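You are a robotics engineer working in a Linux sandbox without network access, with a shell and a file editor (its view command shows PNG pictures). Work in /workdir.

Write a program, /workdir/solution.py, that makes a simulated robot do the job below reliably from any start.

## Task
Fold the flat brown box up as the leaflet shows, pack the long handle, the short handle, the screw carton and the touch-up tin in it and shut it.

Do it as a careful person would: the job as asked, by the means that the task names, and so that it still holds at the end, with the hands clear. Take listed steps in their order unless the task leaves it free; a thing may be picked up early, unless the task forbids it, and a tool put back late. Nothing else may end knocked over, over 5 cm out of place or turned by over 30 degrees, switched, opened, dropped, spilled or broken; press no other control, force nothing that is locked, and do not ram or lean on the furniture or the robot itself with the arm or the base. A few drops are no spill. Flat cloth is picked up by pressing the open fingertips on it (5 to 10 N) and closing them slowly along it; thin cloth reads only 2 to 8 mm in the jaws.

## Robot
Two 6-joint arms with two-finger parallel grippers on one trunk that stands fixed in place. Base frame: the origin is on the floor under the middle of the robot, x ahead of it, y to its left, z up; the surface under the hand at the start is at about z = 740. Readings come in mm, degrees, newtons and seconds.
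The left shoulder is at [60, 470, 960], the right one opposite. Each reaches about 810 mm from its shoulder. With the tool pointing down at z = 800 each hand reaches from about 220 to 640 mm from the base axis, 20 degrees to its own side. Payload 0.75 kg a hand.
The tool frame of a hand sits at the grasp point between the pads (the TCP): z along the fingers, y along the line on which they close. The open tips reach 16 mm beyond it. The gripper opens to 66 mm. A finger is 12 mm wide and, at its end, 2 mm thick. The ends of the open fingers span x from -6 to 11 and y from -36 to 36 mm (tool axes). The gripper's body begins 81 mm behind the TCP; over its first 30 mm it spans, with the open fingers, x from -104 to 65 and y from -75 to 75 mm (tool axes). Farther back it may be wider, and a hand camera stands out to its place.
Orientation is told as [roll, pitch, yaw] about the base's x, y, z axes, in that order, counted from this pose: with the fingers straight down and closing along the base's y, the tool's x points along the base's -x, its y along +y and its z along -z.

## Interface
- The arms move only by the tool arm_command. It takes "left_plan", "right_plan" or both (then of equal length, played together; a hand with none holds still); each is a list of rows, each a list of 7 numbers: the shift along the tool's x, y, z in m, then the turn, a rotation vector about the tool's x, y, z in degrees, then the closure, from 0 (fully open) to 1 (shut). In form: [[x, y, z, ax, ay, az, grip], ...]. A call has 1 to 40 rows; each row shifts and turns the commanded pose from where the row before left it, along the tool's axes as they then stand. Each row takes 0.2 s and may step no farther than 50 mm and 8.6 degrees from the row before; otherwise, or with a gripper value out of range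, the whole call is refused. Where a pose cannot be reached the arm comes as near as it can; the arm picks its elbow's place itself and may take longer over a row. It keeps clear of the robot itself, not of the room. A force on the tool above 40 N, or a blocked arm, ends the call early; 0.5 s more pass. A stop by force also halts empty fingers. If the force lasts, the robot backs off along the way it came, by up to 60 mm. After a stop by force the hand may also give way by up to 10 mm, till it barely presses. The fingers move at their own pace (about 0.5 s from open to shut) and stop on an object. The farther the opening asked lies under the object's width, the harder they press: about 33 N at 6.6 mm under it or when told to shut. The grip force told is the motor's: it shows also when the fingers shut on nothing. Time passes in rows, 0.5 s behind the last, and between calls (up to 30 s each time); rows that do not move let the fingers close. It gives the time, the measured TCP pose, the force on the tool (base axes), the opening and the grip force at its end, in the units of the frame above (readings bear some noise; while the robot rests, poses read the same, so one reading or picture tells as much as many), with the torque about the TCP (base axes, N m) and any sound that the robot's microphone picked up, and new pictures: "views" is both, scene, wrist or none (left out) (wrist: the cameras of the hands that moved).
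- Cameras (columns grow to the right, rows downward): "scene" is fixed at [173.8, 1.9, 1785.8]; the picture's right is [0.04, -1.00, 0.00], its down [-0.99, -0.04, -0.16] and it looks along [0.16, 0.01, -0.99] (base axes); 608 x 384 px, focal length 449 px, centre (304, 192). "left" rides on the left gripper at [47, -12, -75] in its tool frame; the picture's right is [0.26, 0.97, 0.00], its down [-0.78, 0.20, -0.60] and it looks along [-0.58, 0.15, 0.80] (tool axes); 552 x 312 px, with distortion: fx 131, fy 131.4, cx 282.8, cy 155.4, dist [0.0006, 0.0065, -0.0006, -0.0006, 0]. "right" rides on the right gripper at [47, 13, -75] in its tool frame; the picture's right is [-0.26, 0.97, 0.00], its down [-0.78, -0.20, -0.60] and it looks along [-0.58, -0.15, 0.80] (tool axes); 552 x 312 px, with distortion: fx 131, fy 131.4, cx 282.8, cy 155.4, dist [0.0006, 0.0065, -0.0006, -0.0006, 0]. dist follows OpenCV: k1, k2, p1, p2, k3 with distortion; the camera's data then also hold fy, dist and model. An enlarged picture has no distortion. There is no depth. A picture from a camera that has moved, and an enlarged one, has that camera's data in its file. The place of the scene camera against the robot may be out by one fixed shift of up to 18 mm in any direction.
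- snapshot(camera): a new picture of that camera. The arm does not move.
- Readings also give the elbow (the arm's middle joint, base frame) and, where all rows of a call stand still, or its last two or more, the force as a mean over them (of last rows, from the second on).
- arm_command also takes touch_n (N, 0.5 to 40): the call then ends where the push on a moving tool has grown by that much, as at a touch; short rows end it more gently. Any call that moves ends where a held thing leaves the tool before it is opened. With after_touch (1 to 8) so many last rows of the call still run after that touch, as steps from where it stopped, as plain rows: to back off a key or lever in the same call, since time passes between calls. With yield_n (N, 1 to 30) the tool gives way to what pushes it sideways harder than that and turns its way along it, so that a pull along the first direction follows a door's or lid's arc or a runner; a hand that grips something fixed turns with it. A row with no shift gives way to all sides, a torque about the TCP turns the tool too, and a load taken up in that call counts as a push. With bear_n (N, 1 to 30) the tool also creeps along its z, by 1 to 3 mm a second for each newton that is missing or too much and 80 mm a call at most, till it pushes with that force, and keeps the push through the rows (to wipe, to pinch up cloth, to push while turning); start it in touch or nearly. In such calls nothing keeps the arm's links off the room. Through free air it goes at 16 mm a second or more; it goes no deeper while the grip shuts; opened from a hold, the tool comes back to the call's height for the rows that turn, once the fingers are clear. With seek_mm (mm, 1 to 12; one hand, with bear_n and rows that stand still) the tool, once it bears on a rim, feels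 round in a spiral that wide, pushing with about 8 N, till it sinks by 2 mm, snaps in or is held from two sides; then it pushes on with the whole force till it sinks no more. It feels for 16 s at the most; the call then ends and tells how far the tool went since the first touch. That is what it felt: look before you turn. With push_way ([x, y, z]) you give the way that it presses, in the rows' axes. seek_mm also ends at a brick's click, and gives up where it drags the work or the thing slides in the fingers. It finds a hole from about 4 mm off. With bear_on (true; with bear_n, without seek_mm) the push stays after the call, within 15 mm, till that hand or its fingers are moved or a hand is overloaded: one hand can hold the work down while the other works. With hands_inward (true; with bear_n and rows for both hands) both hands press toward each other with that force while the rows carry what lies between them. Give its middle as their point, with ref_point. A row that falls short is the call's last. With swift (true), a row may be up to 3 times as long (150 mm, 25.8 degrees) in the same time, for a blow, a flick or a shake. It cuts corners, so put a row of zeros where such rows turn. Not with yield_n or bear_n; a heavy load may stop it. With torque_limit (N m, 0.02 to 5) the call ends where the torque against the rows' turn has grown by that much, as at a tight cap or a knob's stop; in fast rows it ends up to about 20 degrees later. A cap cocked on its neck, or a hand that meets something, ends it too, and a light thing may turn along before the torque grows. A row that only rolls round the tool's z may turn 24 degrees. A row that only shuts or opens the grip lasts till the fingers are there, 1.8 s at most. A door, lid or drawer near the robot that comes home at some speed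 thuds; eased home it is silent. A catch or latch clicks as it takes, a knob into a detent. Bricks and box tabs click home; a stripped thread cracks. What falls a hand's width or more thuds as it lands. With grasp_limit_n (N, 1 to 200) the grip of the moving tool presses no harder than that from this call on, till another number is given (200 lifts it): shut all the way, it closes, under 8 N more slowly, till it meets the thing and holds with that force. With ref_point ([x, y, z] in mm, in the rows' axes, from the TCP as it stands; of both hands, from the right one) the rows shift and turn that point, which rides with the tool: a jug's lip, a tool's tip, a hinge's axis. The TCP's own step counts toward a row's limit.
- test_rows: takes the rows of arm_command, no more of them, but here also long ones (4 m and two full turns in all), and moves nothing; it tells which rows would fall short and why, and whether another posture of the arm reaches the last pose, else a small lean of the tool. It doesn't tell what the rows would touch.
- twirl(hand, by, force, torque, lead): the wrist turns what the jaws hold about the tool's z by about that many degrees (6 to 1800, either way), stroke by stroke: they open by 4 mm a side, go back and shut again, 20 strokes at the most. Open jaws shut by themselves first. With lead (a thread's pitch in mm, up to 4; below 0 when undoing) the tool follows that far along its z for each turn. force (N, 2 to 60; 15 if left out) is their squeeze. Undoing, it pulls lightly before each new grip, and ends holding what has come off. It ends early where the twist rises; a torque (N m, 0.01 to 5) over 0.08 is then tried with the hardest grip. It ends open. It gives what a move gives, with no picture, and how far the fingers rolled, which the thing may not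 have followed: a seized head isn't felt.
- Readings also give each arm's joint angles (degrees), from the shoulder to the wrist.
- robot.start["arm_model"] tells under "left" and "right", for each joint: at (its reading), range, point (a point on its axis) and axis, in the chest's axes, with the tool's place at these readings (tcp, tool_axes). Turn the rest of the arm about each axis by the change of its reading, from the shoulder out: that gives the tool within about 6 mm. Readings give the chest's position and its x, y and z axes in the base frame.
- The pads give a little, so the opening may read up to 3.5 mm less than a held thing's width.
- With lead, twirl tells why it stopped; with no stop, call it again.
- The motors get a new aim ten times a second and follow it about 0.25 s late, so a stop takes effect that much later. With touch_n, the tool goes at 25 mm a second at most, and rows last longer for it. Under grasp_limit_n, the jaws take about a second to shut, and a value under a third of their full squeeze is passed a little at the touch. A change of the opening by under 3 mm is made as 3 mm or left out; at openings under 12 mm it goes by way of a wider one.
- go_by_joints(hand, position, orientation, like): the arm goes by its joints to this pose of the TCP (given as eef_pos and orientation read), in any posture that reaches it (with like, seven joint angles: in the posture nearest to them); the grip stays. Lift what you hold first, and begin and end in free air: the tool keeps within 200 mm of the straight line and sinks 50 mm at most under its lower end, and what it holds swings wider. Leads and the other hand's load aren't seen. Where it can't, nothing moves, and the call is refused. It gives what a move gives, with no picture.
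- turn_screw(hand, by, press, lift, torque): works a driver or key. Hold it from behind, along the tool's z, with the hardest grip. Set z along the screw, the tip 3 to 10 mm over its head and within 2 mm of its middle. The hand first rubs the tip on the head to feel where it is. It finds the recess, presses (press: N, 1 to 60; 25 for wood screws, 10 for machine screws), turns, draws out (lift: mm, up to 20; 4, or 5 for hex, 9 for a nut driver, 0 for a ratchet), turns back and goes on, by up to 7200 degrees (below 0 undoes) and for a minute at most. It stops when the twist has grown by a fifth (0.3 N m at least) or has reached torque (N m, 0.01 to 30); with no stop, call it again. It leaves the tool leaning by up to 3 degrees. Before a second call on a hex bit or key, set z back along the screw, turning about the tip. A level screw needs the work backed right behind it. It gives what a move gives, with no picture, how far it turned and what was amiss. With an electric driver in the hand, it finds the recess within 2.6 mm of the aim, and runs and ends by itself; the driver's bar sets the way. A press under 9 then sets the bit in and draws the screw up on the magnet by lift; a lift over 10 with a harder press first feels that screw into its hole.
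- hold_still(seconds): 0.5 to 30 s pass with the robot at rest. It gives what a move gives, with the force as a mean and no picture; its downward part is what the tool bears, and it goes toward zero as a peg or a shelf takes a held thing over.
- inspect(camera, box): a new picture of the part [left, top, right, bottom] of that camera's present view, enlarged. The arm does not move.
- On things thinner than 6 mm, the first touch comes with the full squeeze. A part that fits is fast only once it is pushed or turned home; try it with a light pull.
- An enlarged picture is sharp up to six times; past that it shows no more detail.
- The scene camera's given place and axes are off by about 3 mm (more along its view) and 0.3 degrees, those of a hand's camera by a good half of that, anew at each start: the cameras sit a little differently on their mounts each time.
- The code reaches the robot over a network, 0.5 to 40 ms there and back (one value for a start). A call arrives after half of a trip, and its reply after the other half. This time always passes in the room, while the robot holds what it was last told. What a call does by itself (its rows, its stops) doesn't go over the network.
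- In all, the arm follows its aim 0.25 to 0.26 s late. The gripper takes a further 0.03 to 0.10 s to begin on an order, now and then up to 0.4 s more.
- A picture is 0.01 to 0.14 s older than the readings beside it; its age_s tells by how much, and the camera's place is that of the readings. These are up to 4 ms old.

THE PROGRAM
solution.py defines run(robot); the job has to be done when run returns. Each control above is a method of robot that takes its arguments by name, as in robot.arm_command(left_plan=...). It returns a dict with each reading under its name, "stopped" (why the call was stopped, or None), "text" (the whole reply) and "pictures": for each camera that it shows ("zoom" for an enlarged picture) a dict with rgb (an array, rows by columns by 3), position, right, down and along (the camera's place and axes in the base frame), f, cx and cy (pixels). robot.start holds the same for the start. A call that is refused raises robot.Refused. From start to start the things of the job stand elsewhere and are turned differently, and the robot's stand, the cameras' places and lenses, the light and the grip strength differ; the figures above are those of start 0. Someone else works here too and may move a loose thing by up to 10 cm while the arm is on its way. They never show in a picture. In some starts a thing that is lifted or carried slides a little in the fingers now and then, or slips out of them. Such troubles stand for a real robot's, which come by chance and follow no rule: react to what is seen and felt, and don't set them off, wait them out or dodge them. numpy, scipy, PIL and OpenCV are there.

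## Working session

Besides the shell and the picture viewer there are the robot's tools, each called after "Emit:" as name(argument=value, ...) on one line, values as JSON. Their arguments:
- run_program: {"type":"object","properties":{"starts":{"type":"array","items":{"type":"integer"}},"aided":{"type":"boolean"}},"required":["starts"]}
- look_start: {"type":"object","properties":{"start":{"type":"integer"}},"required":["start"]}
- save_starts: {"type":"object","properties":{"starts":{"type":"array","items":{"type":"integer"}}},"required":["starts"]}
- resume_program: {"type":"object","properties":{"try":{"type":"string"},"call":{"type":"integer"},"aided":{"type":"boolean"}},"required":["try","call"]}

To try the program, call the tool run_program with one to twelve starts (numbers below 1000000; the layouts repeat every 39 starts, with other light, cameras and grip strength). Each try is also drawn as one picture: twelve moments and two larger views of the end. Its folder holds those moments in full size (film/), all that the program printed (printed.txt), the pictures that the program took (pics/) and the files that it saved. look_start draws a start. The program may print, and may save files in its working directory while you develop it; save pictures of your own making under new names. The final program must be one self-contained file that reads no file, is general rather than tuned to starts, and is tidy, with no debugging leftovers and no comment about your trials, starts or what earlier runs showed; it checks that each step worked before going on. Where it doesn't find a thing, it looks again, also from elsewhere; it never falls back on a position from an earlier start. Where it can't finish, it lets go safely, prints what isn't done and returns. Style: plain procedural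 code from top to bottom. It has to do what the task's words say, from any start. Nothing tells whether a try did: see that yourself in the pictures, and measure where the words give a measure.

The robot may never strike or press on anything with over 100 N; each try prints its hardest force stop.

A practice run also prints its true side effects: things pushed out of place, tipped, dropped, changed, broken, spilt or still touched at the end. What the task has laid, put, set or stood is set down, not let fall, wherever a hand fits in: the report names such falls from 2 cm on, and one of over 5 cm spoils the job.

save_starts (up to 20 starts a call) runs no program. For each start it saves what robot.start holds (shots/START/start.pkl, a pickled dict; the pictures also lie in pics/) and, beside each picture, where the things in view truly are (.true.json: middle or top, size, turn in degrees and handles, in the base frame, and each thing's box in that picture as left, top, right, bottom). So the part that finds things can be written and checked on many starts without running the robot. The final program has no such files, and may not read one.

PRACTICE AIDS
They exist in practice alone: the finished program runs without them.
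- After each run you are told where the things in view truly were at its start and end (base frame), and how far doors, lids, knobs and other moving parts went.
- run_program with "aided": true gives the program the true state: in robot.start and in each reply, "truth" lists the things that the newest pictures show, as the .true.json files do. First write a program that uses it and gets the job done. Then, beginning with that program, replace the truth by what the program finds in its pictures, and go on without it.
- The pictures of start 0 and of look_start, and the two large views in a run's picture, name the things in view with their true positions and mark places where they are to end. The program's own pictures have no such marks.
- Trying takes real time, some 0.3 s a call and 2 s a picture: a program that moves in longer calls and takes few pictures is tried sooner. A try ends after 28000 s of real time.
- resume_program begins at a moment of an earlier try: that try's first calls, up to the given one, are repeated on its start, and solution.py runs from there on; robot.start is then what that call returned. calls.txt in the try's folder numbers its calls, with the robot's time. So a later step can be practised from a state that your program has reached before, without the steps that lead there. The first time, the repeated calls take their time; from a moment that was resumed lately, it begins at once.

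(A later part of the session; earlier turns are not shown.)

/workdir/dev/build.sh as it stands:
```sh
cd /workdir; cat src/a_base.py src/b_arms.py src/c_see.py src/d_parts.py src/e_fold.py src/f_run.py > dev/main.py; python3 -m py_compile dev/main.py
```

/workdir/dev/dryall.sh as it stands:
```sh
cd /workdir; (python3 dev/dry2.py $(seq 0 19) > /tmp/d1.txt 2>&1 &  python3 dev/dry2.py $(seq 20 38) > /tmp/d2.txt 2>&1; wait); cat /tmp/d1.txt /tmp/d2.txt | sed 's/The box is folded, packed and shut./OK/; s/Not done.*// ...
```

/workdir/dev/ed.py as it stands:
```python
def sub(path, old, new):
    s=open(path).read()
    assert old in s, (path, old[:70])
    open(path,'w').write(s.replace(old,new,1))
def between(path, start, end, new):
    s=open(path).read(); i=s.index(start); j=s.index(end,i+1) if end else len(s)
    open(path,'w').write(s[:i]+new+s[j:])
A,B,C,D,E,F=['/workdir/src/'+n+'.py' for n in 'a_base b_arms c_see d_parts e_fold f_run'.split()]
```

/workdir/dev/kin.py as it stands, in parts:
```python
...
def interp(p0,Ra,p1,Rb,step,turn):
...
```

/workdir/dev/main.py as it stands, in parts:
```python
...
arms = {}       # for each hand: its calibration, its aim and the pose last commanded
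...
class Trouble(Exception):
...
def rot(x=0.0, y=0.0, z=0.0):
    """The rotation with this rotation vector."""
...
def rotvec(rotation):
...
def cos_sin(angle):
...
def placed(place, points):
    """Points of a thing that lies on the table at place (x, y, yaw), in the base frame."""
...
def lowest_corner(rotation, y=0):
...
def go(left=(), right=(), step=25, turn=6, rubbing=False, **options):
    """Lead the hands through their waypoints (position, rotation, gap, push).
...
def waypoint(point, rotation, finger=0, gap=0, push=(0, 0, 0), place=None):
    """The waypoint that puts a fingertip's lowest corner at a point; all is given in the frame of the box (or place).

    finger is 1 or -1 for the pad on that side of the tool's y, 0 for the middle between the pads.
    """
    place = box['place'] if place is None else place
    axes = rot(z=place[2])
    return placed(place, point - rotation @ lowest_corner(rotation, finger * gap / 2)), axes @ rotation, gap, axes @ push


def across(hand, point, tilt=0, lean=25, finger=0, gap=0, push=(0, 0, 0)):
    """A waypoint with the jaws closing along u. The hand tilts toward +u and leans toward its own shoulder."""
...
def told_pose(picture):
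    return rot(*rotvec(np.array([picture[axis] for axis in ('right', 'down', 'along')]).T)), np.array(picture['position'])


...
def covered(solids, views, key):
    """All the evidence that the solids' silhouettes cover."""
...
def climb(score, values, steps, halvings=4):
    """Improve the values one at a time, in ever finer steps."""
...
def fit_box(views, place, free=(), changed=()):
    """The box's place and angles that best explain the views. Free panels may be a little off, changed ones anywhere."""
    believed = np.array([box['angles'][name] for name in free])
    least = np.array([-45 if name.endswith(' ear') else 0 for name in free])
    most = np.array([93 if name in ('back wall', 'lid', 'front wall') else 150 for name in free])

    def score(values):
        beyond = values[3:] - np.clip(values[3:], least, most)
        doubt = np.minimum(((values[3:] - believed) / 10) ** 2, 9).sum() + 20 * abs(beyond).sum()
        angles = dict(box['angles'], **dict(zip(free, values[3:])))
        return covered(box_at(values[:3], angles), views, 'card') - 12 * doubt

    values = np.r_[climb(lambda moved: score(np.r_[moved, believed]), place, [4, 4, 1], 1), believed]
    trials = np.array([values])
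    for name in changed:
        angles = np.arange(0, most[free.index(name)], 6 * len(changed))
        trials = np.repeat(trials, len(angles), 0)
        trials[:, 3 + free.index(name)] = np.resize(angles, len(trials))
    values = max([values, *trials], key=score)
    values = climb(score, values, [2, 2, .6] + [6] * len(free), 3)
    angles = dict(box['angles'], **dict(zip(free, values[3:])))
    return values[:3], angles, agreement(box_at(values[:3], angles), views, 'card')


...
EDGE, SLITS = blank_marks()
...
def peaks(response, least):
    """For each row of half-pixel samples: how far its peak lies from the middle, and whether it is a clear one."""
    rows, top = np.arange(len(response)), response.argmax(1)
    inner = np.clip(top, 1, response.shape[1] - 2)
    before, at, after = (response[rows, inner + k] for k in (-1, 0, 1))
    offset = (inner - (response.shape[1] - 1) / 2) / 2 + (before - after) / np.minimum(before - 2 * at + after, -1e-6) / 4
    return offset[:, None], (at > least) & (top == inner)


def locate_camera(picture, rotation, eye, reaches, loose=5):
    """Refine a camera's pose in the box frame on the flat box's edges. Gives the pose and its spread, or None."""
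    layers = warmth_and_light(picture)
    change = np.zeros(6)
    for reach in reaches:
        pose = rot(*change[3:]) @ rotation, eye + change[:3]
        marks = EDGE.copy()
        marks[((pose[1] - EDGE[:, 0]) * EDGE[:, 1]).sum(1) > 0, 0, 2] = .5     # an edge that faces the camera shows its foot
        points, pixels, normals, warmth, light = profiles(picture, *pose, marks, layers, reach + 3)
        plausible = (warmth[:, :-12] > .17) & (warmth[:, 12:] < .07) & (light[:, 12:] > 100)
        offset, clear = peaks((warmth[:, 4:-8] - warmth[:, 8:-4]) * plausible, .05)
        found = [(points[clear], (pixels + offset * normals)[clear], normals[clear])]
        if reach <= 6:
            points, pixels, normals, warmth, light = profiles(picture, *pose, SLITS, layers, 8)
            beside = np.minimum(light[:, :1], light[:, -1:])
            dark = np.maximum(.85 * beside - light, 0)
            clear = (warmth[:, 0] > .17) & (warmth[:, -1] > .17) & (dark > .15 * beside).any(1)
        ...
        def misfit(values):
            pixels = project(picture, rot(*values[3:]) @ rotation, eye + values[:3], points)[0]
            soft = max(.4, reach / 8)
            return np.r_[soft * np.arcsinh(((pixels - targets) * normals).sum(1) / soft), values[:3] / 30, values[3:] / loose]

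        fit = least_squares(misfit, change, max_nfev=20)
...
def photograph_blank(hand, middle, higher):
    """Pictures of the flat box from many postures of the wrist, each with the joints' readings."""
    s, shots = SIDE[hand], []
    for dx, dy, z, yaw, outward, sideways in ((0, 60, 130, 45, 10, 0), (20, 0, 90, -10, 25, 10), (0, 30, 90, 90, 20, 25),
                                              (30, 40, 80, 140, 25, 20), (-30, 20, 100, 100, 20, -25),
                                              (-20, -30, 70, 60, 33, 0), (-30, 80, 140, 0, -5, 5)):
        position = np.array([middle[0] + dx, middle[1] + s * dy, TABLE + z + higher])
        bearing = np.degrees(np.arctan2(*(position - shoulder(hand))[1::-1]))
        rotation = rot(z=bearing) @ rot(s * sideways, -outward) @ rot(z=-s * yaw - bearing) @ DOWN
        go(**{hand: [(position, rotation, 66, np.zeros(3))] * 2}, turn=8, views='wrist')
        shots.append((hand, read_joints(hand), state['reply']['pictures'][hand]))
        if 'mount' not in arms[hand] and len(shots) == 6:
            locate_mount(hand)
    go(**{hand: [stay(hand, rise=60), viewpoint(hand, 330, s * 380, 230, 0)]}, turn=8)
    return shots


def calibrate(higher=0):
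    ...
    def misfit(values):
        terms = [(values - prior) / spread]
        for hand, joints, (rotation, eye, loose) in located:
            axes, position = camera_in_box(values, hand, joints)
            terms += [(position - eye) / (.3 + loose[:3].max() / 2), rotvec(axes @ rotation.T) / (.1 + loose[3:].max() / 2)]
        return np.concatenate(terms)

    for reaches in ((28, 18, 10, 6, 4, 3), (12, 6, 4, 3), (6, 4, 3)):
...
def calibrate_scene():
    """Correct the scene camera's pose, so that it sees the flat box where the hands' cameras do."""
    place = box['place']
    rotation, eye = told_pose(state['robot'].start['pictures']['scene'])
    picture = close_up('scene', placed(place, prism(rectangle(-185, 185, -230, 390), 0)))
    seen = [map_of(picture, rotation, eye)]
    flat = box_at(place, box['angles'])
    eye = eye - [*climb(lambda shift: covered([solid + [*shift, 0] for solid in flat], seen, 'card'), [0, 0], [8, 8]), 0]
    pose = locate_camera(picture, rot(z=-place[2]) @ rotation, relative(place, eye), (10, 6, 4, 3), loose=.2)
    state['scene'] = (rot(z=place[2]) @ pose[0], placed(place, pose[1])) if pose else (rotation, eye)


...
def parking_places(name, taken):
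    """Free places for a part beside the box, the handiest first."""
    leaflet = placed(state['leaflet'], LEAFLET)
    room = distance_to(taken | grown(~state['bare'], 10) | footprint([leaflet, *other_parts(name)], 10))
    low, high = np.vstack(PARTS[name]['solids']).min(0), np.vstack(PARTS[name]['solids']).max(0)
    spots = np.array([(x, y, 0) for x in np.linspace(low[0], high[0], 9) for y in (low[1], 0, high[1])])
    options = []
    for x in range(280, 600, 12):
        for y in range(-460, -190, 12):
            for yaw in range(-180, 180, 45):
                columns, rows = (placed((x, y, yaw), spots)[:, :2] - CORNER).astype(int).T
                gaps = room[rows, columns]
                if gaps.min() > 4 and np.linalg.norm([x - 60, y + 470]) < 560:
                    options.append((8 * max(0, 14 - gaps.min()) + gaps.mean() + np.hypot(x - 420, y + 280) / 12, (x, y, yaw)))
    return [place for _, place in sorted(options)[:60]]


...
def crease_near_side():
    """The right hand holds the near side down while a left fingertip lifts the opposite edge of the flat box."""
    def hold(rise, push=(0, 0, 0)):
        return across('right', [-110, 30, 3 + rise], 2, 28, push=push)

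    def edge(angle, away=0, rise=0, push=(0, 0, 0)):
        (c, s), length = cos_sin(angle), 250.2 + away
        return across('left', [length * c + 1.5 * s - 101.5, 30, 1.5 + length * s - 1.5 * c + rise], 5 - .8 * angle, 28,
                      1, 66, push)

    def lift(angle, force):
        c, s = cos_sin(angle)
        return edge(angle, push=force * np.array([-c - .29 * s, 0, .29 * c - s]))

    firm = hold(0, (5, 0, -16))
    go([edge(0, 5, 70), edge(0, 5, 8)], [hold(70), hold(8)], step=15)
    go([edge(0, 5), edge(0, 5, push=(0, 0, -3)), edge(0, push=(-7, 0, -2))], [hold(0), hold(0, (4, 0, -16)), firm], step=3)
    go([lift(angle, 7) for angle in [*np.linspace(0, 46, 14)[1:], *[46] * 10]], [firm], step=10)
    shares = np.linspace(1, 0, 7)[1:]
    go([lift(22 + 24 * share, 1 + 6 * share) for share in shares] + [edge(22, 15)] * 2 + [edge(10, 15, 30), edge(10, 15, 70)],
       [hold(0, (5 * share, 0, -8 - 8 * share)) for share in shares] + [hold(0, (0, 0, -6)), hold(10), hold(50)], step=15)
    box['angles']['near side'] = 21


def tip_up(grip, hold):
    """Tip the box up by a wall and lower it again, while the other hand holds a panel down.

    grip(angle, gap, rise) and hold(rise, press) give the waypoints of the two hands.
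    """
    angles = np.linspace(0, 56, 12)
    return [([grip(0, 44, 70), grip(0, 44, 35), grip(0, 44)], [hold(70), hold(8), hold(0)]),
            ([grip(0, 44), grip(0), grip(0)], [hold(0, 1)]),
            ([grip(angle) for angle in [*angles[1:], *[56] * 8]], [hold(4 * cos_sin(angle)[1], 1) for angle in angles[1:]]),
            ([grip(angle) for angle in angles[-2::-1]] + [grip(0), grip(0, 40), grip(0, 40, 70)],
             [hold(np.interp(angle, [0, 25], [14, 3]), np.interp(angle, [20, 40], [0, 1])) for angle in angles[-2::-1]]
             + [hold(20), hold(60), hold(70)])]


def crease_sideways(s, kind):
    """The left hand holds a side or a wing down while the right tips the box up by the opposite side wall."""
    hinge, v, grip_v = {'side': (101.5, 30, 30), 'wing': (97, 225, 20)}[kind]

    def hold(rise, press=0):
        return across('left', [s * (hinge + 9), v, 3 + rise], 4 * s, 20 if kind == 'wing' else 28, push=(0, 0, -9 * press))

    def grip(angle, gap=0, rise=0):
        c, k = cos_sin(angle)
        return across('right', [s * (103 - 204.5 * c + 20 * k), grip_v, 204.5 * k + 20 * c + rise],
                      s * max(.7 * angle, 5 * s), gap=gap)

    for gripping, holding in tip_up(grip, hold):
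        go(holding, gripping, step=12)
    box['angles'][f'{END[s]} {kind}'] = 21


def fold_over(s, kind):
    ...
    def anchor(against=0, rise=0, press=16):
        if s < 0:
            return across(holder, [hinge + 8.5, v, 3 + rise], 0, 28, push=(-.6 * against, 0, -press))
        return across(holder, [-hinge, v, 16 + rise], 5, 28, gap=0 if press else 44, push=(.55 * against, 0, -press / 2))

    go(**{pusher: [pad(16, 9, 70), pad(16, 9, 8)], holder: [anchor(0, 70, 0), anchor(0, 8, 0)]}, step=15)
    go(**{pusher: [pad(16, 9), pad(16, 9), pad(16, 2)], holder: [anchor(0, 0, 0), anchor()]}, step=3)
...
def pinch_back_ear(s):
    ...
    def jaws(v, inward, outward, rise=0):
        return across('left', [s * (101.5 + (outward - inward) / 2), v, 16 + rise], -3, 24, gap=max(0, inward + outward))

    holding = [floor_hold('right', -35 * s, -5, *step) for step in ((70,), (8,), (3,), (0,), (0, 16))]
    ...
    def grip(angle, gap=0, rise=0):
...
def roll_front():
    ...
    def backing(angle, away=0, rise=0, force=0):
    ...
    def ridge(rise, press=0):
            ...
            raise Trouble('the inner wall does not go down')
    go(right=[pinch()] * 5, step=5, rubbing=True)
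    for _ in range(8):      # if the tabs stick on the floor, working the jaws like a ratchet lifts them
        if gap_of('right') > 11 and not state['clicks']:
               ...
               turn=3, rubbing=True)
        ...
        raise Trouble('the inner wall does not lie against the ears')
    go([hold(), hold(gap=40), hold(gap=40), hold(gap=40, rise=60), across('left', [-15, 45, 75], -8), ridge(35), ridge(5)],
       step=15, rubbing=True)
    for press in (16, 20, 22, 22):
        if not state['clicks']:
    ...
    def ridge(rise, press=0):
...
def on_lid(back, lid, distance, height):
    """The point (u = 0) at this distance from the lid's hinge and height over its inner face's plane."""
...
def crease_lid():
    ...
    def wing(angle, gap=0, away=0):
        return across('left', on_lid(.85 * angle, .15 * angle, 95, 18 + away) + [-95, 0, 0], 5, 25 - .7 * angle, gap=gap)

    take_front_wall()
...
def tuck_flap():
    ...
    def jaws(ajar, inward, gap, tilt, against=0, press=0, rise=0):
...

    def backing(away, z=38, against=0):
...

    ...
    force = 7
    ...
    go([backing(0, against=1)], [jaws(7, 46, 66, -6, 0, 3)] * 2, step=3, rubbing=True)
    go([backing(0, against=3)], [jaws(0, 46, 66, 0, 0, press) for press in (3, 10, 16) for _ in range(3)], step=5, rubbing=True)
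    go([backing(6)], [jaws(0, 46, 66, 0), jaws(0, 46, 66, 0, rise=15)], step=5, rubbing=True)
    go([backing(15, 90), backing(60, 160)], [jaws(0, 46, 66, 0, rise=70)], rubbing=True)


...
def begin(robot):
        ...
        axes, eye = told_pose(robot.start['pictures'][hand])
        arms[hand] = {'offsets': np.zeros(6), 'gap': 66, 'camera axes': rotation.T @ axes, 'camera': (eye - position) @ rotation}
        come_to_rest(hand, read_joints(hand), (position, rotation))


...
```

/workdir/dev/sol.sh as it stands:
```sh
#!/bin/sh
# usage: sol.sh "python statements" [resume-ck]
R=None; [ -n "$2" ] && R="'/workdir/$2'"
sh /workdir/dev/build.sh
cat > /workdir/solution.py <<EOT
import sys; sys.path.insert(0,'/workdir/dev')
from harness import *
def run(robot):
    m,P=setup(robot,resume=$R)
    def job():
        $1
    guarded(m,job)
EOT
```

```bash
cd /workdir && cat > /tmp/p5.py <<'EOT'
from ed import *
sub(B,"""    axes = rot(z=place[2])
    return placed(place, point - rotation @ lowest_corner(rotation, finger * gap / 2)), axes @ rotation, gap, axes @ push
""","""    axes, position = rot(z=place[2]), point - rotation @ lowest_corner(rotation, finger * gap / 2)
    return placed(place, position), axes @ rotation, gap, axes @ push
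""")
sub(C,"""    return rot(*rotvec(np.array([picture[axis] for axis in ('right', 'down', 'along')]).T)), np.array(picture['position'])
""","""    axes = np.array([picture[axis] for axis in ('right', 'down', 'along')]).T
    return rot(*rotvec(axes)), np.array(picture['position'])
""")
sub(C,'''"""The box's place and angles that best explain the views. Free panels may be a little off, changed ones anywhere."""''',
'''"""The place and the angles that best explain the views, and how well.

    The free panels may be a little off their believed angles; the changed ones may stand anywhere.
    """''')
sub(C,"""    offset = (inner - (response.shape[1] - 1) / 2) / 2 + (before - after) / np.minimum(before - 2 * at + after, -1e-6) / 4
""","""    vertex = (before - after) / np.minimum(before - 2 * at + after, -1e-6) / 2
    offset = (inner + vertex - (response.shape[1] - 1) / 2) / 2
""")
sub(C,"""        marks[((pose[1] - EDGE[:, 0]) * EDGE[:, 1]).sum(1) > 0, 0, 2] = .5     # an edge that faces the camera shows its foot
""","""        facing = ((pose[1] - EDGE[:, 0]) * EDGE[:, 1]).sum(1) > 0
        marks[facing, 0, 2] = .5    # an edge that faces the camera shows its foot
""")
sub(C,"""            soft = max(.4, reach / 8)
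            return np.r_[soft * np.arcsinh(((pixels - targets) * normals).sum(1) / soft), values[:3] / 30, values[3:] / loose]
""","""            off, soft = ((pixels - targets) * normals).sum(1), max(.4, reach / 8)
            return np.r_[soft * np.arcsinh(off / soft), values[:3] / 30, values[3:] / loose]
""")
sub(C,"""    for dx, dy, z, yaw, outward, sideways in ((0, 60, 130, 45, 10, 0), (20, 0, 90, -10, 25, 10), (0, 30, 90, 90, 20, 25),
                                              (30, 40, 80, 140, 25, 20), (-30, 20, 100, 100, 20, -25),
                                              (-20, -30, 70, 60, 33, 0), (-30, 80, 140, 0, -5, 5)):
""","""    for dx, dy, z, yaw, outward, sideways in (
            (0, 60, 130, 45, 10, 0), (20, 0, 90, -10, 25, 10), (0, 30, 90, 90, 20, 25), (30, 40, 80, 140, 25, 20),
            (-30, 20, 100, 100, 20, -25), (-20, -30, 70, 60, 33, 0), (-30, 80, 140, 0, -5, 5)):
""")
sub(C,"""            terms += [(position - eye) / (.3 + loose[:3].max() / 2), rotvec(axes @ rotation.T) / (.1 + loose[3:].max() / 2)]
""","""            terms += [(position - eye) / (.3 + loose[:3].max() / 2),
                      rotvec(axes @ rotation.T) / (.1 + loose[3:].max() / 2)]
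""")
sub(C,"""    eye = eye - [*climb(lambda shift: covered([solid + [*shift, 0] for solid in flat], seen, 'card'), [0, 0], [8, 8]), 0]
""","""    x, y = climb(lambda shift: covered([solid + [*shift, 0] for solid in flat], seen, 'card'), [0, 0], [8, 8])
    eye = eye - [x, y, 0]
""")
sub(D,"""                    options.append((8 * max(0, 14 - gaps.min()) + gaps.mean() + np.hypot(x - 420, y + 280) / 12, (x, y, yaw)))
""","""                    cost = 8 * max(0, 14 - gaps.min()) + gaps.mean() + np.hypot(x - 420, y + 280) / 12
                    options.append((cost, (x, y, yaw)))
""")
sub(E,"""    go([edge(0, 5), edge(0, 5, push=(0, 0, -3)), edge(0, push=(-7, 0, -2))], [hold(0), hold(0, (4, 0, -16)), firm], step=3)
""","""    go([edge(0, 5), edge(0, 5, push=(0, 0, -3)), edge(0, push=(-7, 0, -2))],
       [hold(0), hold(0, (4, 0, -16)), firm], step=3)
""")
sub(E,"""    go([lift(22 + 24 * share, 1 + 6 * share) for share in shares] + [edge(22, 15)] * 2 + [edge(10, 15, 30), edge(10, 15, 70)],
       [hold(0, (5 * share, 0, -8 - 8 * share)) for share in shares] + [hold(0, (0, 0, -6)), hold(10), hold(50)], step=15)
""","""    lowering = [lift(22 + 24 * share, 1 + 6 * share) for share in shares]
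    easing = [hold(0, (5 * share, 0, -8 - 8 * share)) for share in shares]
    go(lowering + [edge(22, 15), edge(22, 15), edge(10, 15, 30), edge(10, 15, 70)],
       easing + [hold(0, (0, 0, -6)), hold(10), hold(50)], step=15)
""")
between(E,"    angles = np.linspace(0, 56, 12)\n    return [(","def crease_sideways","""    angles = np.linspace(0, 56, 12)
    up, down = angles[1:], angles[-2::-1]
    easing = [hold(np.interp(angle, [0, 25], [14, 3]), np.interp(angle, [20, 40], [0, 1])) for angle in down]
    return [([grip(0, 44, 70), grip(0, 44, 35), grip(0, 44)], [hold(70), hold(8), hold(0)]),
            ([grip(0, 44), grip(0), grip(0)], [hold(0, 1)]),
            ([grip(angle) for angle in up] + [grip(56)] * 8, [hold(4 * cos_sin(angle)[1], 1) for angle in up]),
            ([grip(angle) for angle in down] + [grip(0), grip(0, 40), grip(0, 40, 70)],
             easing + [hold(20), hold(60), hold(70)])]


""")
sub(E,"""    hinge, v, grip_v = {'side': (101.5, 30, 30), 'wing': (97, 225, 20)}[kind]""","""    hinge, v, lean, grip_v = {'side': (101.5, 30, 28, 30), 'wing': (97, 225, 20, 20)}[kind]""")
sub(E,"4 * s, 20 if kind == 'wing' else 28, push","4 * s, lean, push")
sub(E,"""        return across(holder, [-hinge, v, 16 + rise], 5, 28, gap=0 if press else 44, push=(.55 * against, 0, -press / 2))
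""","""        return across(holder, [-hinge, v, 16 + rise], 5, 28, gap=0 if press else 44,
                      push=(.55 * against, 0, -press / 2))
""")
sub(E,"""        return across('left', [s * (101.5 + (outward - inward) / 2), v, 16 + rise], -3, 24, gap=max(0, inward + outward))
""","""        middle = s * (101.5 + (outward - inward) / 2)
        return across('left', [middle, v, 16 + rise], -3, 24, gap=max(0, inward + outward))
""")
sub(E,"""    go([hold(), hold(gap=40), hold(gap=40), hold(gap=40, rise=60), across('left', [-15, 45, 75], -8), ridge(35), ridge(5)],
       step=15, rubbing=True)
""","""    go([hold(), hold(gap=40), hold(gap=40), hold(gap=40, rise=60),
        across('left', [-15, 45, 75], -8), ridge(35), ridge(5)], step=15, rubbing=True)
""")
sub(E,"""        return across('left', on_lid(.85 * angle, .15 * angle, 95, 18 + away) + [-95, 0, 0], 5, 25 - .7 * angle, gap=gap)
""","""        point = on_lid(.85 * angle, .15 * angle, 95, 18 + away) + [-95, 0, 0]
        return across('left', point, 5, 25 - .7 * angle, gap=gap)
""")
sub(E,"""    go([backing(0, against=3)], [jaws(0, 46, 66, 0, 0, press) for press in (3, 10, 16) for _ in range(3)], step=5, rubbing=True)
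""","""    go([backing(0, against=3)], [jaws(0, 46, 66, 0, 0, press) for press in (3, 10, 16) for _ in range(3)],
       step=5, rubbing=True)
""")
sub(F,"""        arms[hand] = {'offsets': np.zeros(6), 'gap': 66, 'camera axes': rotation.T @ axes, 'camera': (eye - position) @ rotation}
""","""        arms[hand] = {'offsets': np.zeros(6), 'gap': 66,
                      'camera axes': rotation.T @ axes, 'camera': (eye - position) @ rotation}
""")
EOT
PYTHONPATH=dev python3 /tmp/p5.py; sh dev/build.sh; awk 'length>120' dev/main.py; cat > dev/unused.py <<'EOT'
import ast,collections
t=ast.parse(open('/workdir/dev/main.py').read())
loads=collections.Counter(n.id for n in ast.walk(t) if isinstance(n,ast.Name) and isinstance(n.ctx,ast.Load))
for n in t.body:
    if isinstance(n,ast.FunctionDef):
        if not loads[n.name]: print('unused fn',n.name)
        for fn in [x for x in ast.walk(n) if isinstance(x,ast.FunctionDef)]:
            L={x.id for x in ast.walk(fn) if isinstance(x,ast.Name) and isinstance(x.ctx,ast.Load)}
            S={x.id for x in ast.walk(fn) if isinstance(x,ast.Name) and isinstance(x.ctx,ast.Store)}|{a.arg for a in fn.args.args}
            if S-L-{'_'}: print(n.name,fn.name,S-L-{'_'})
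    if isinstance(n,ast.Assign):
        for x in ast.walk(n.targets[0]):
            if isinstance(x,ast.Name) and not loads[x.id]: print('unused',x.id)
EOT
python3 dev/unused.py; sh dev/dryall.sh; sh dev/sol.sh "m.run(P)"
```

```text
unused fn run
39
```

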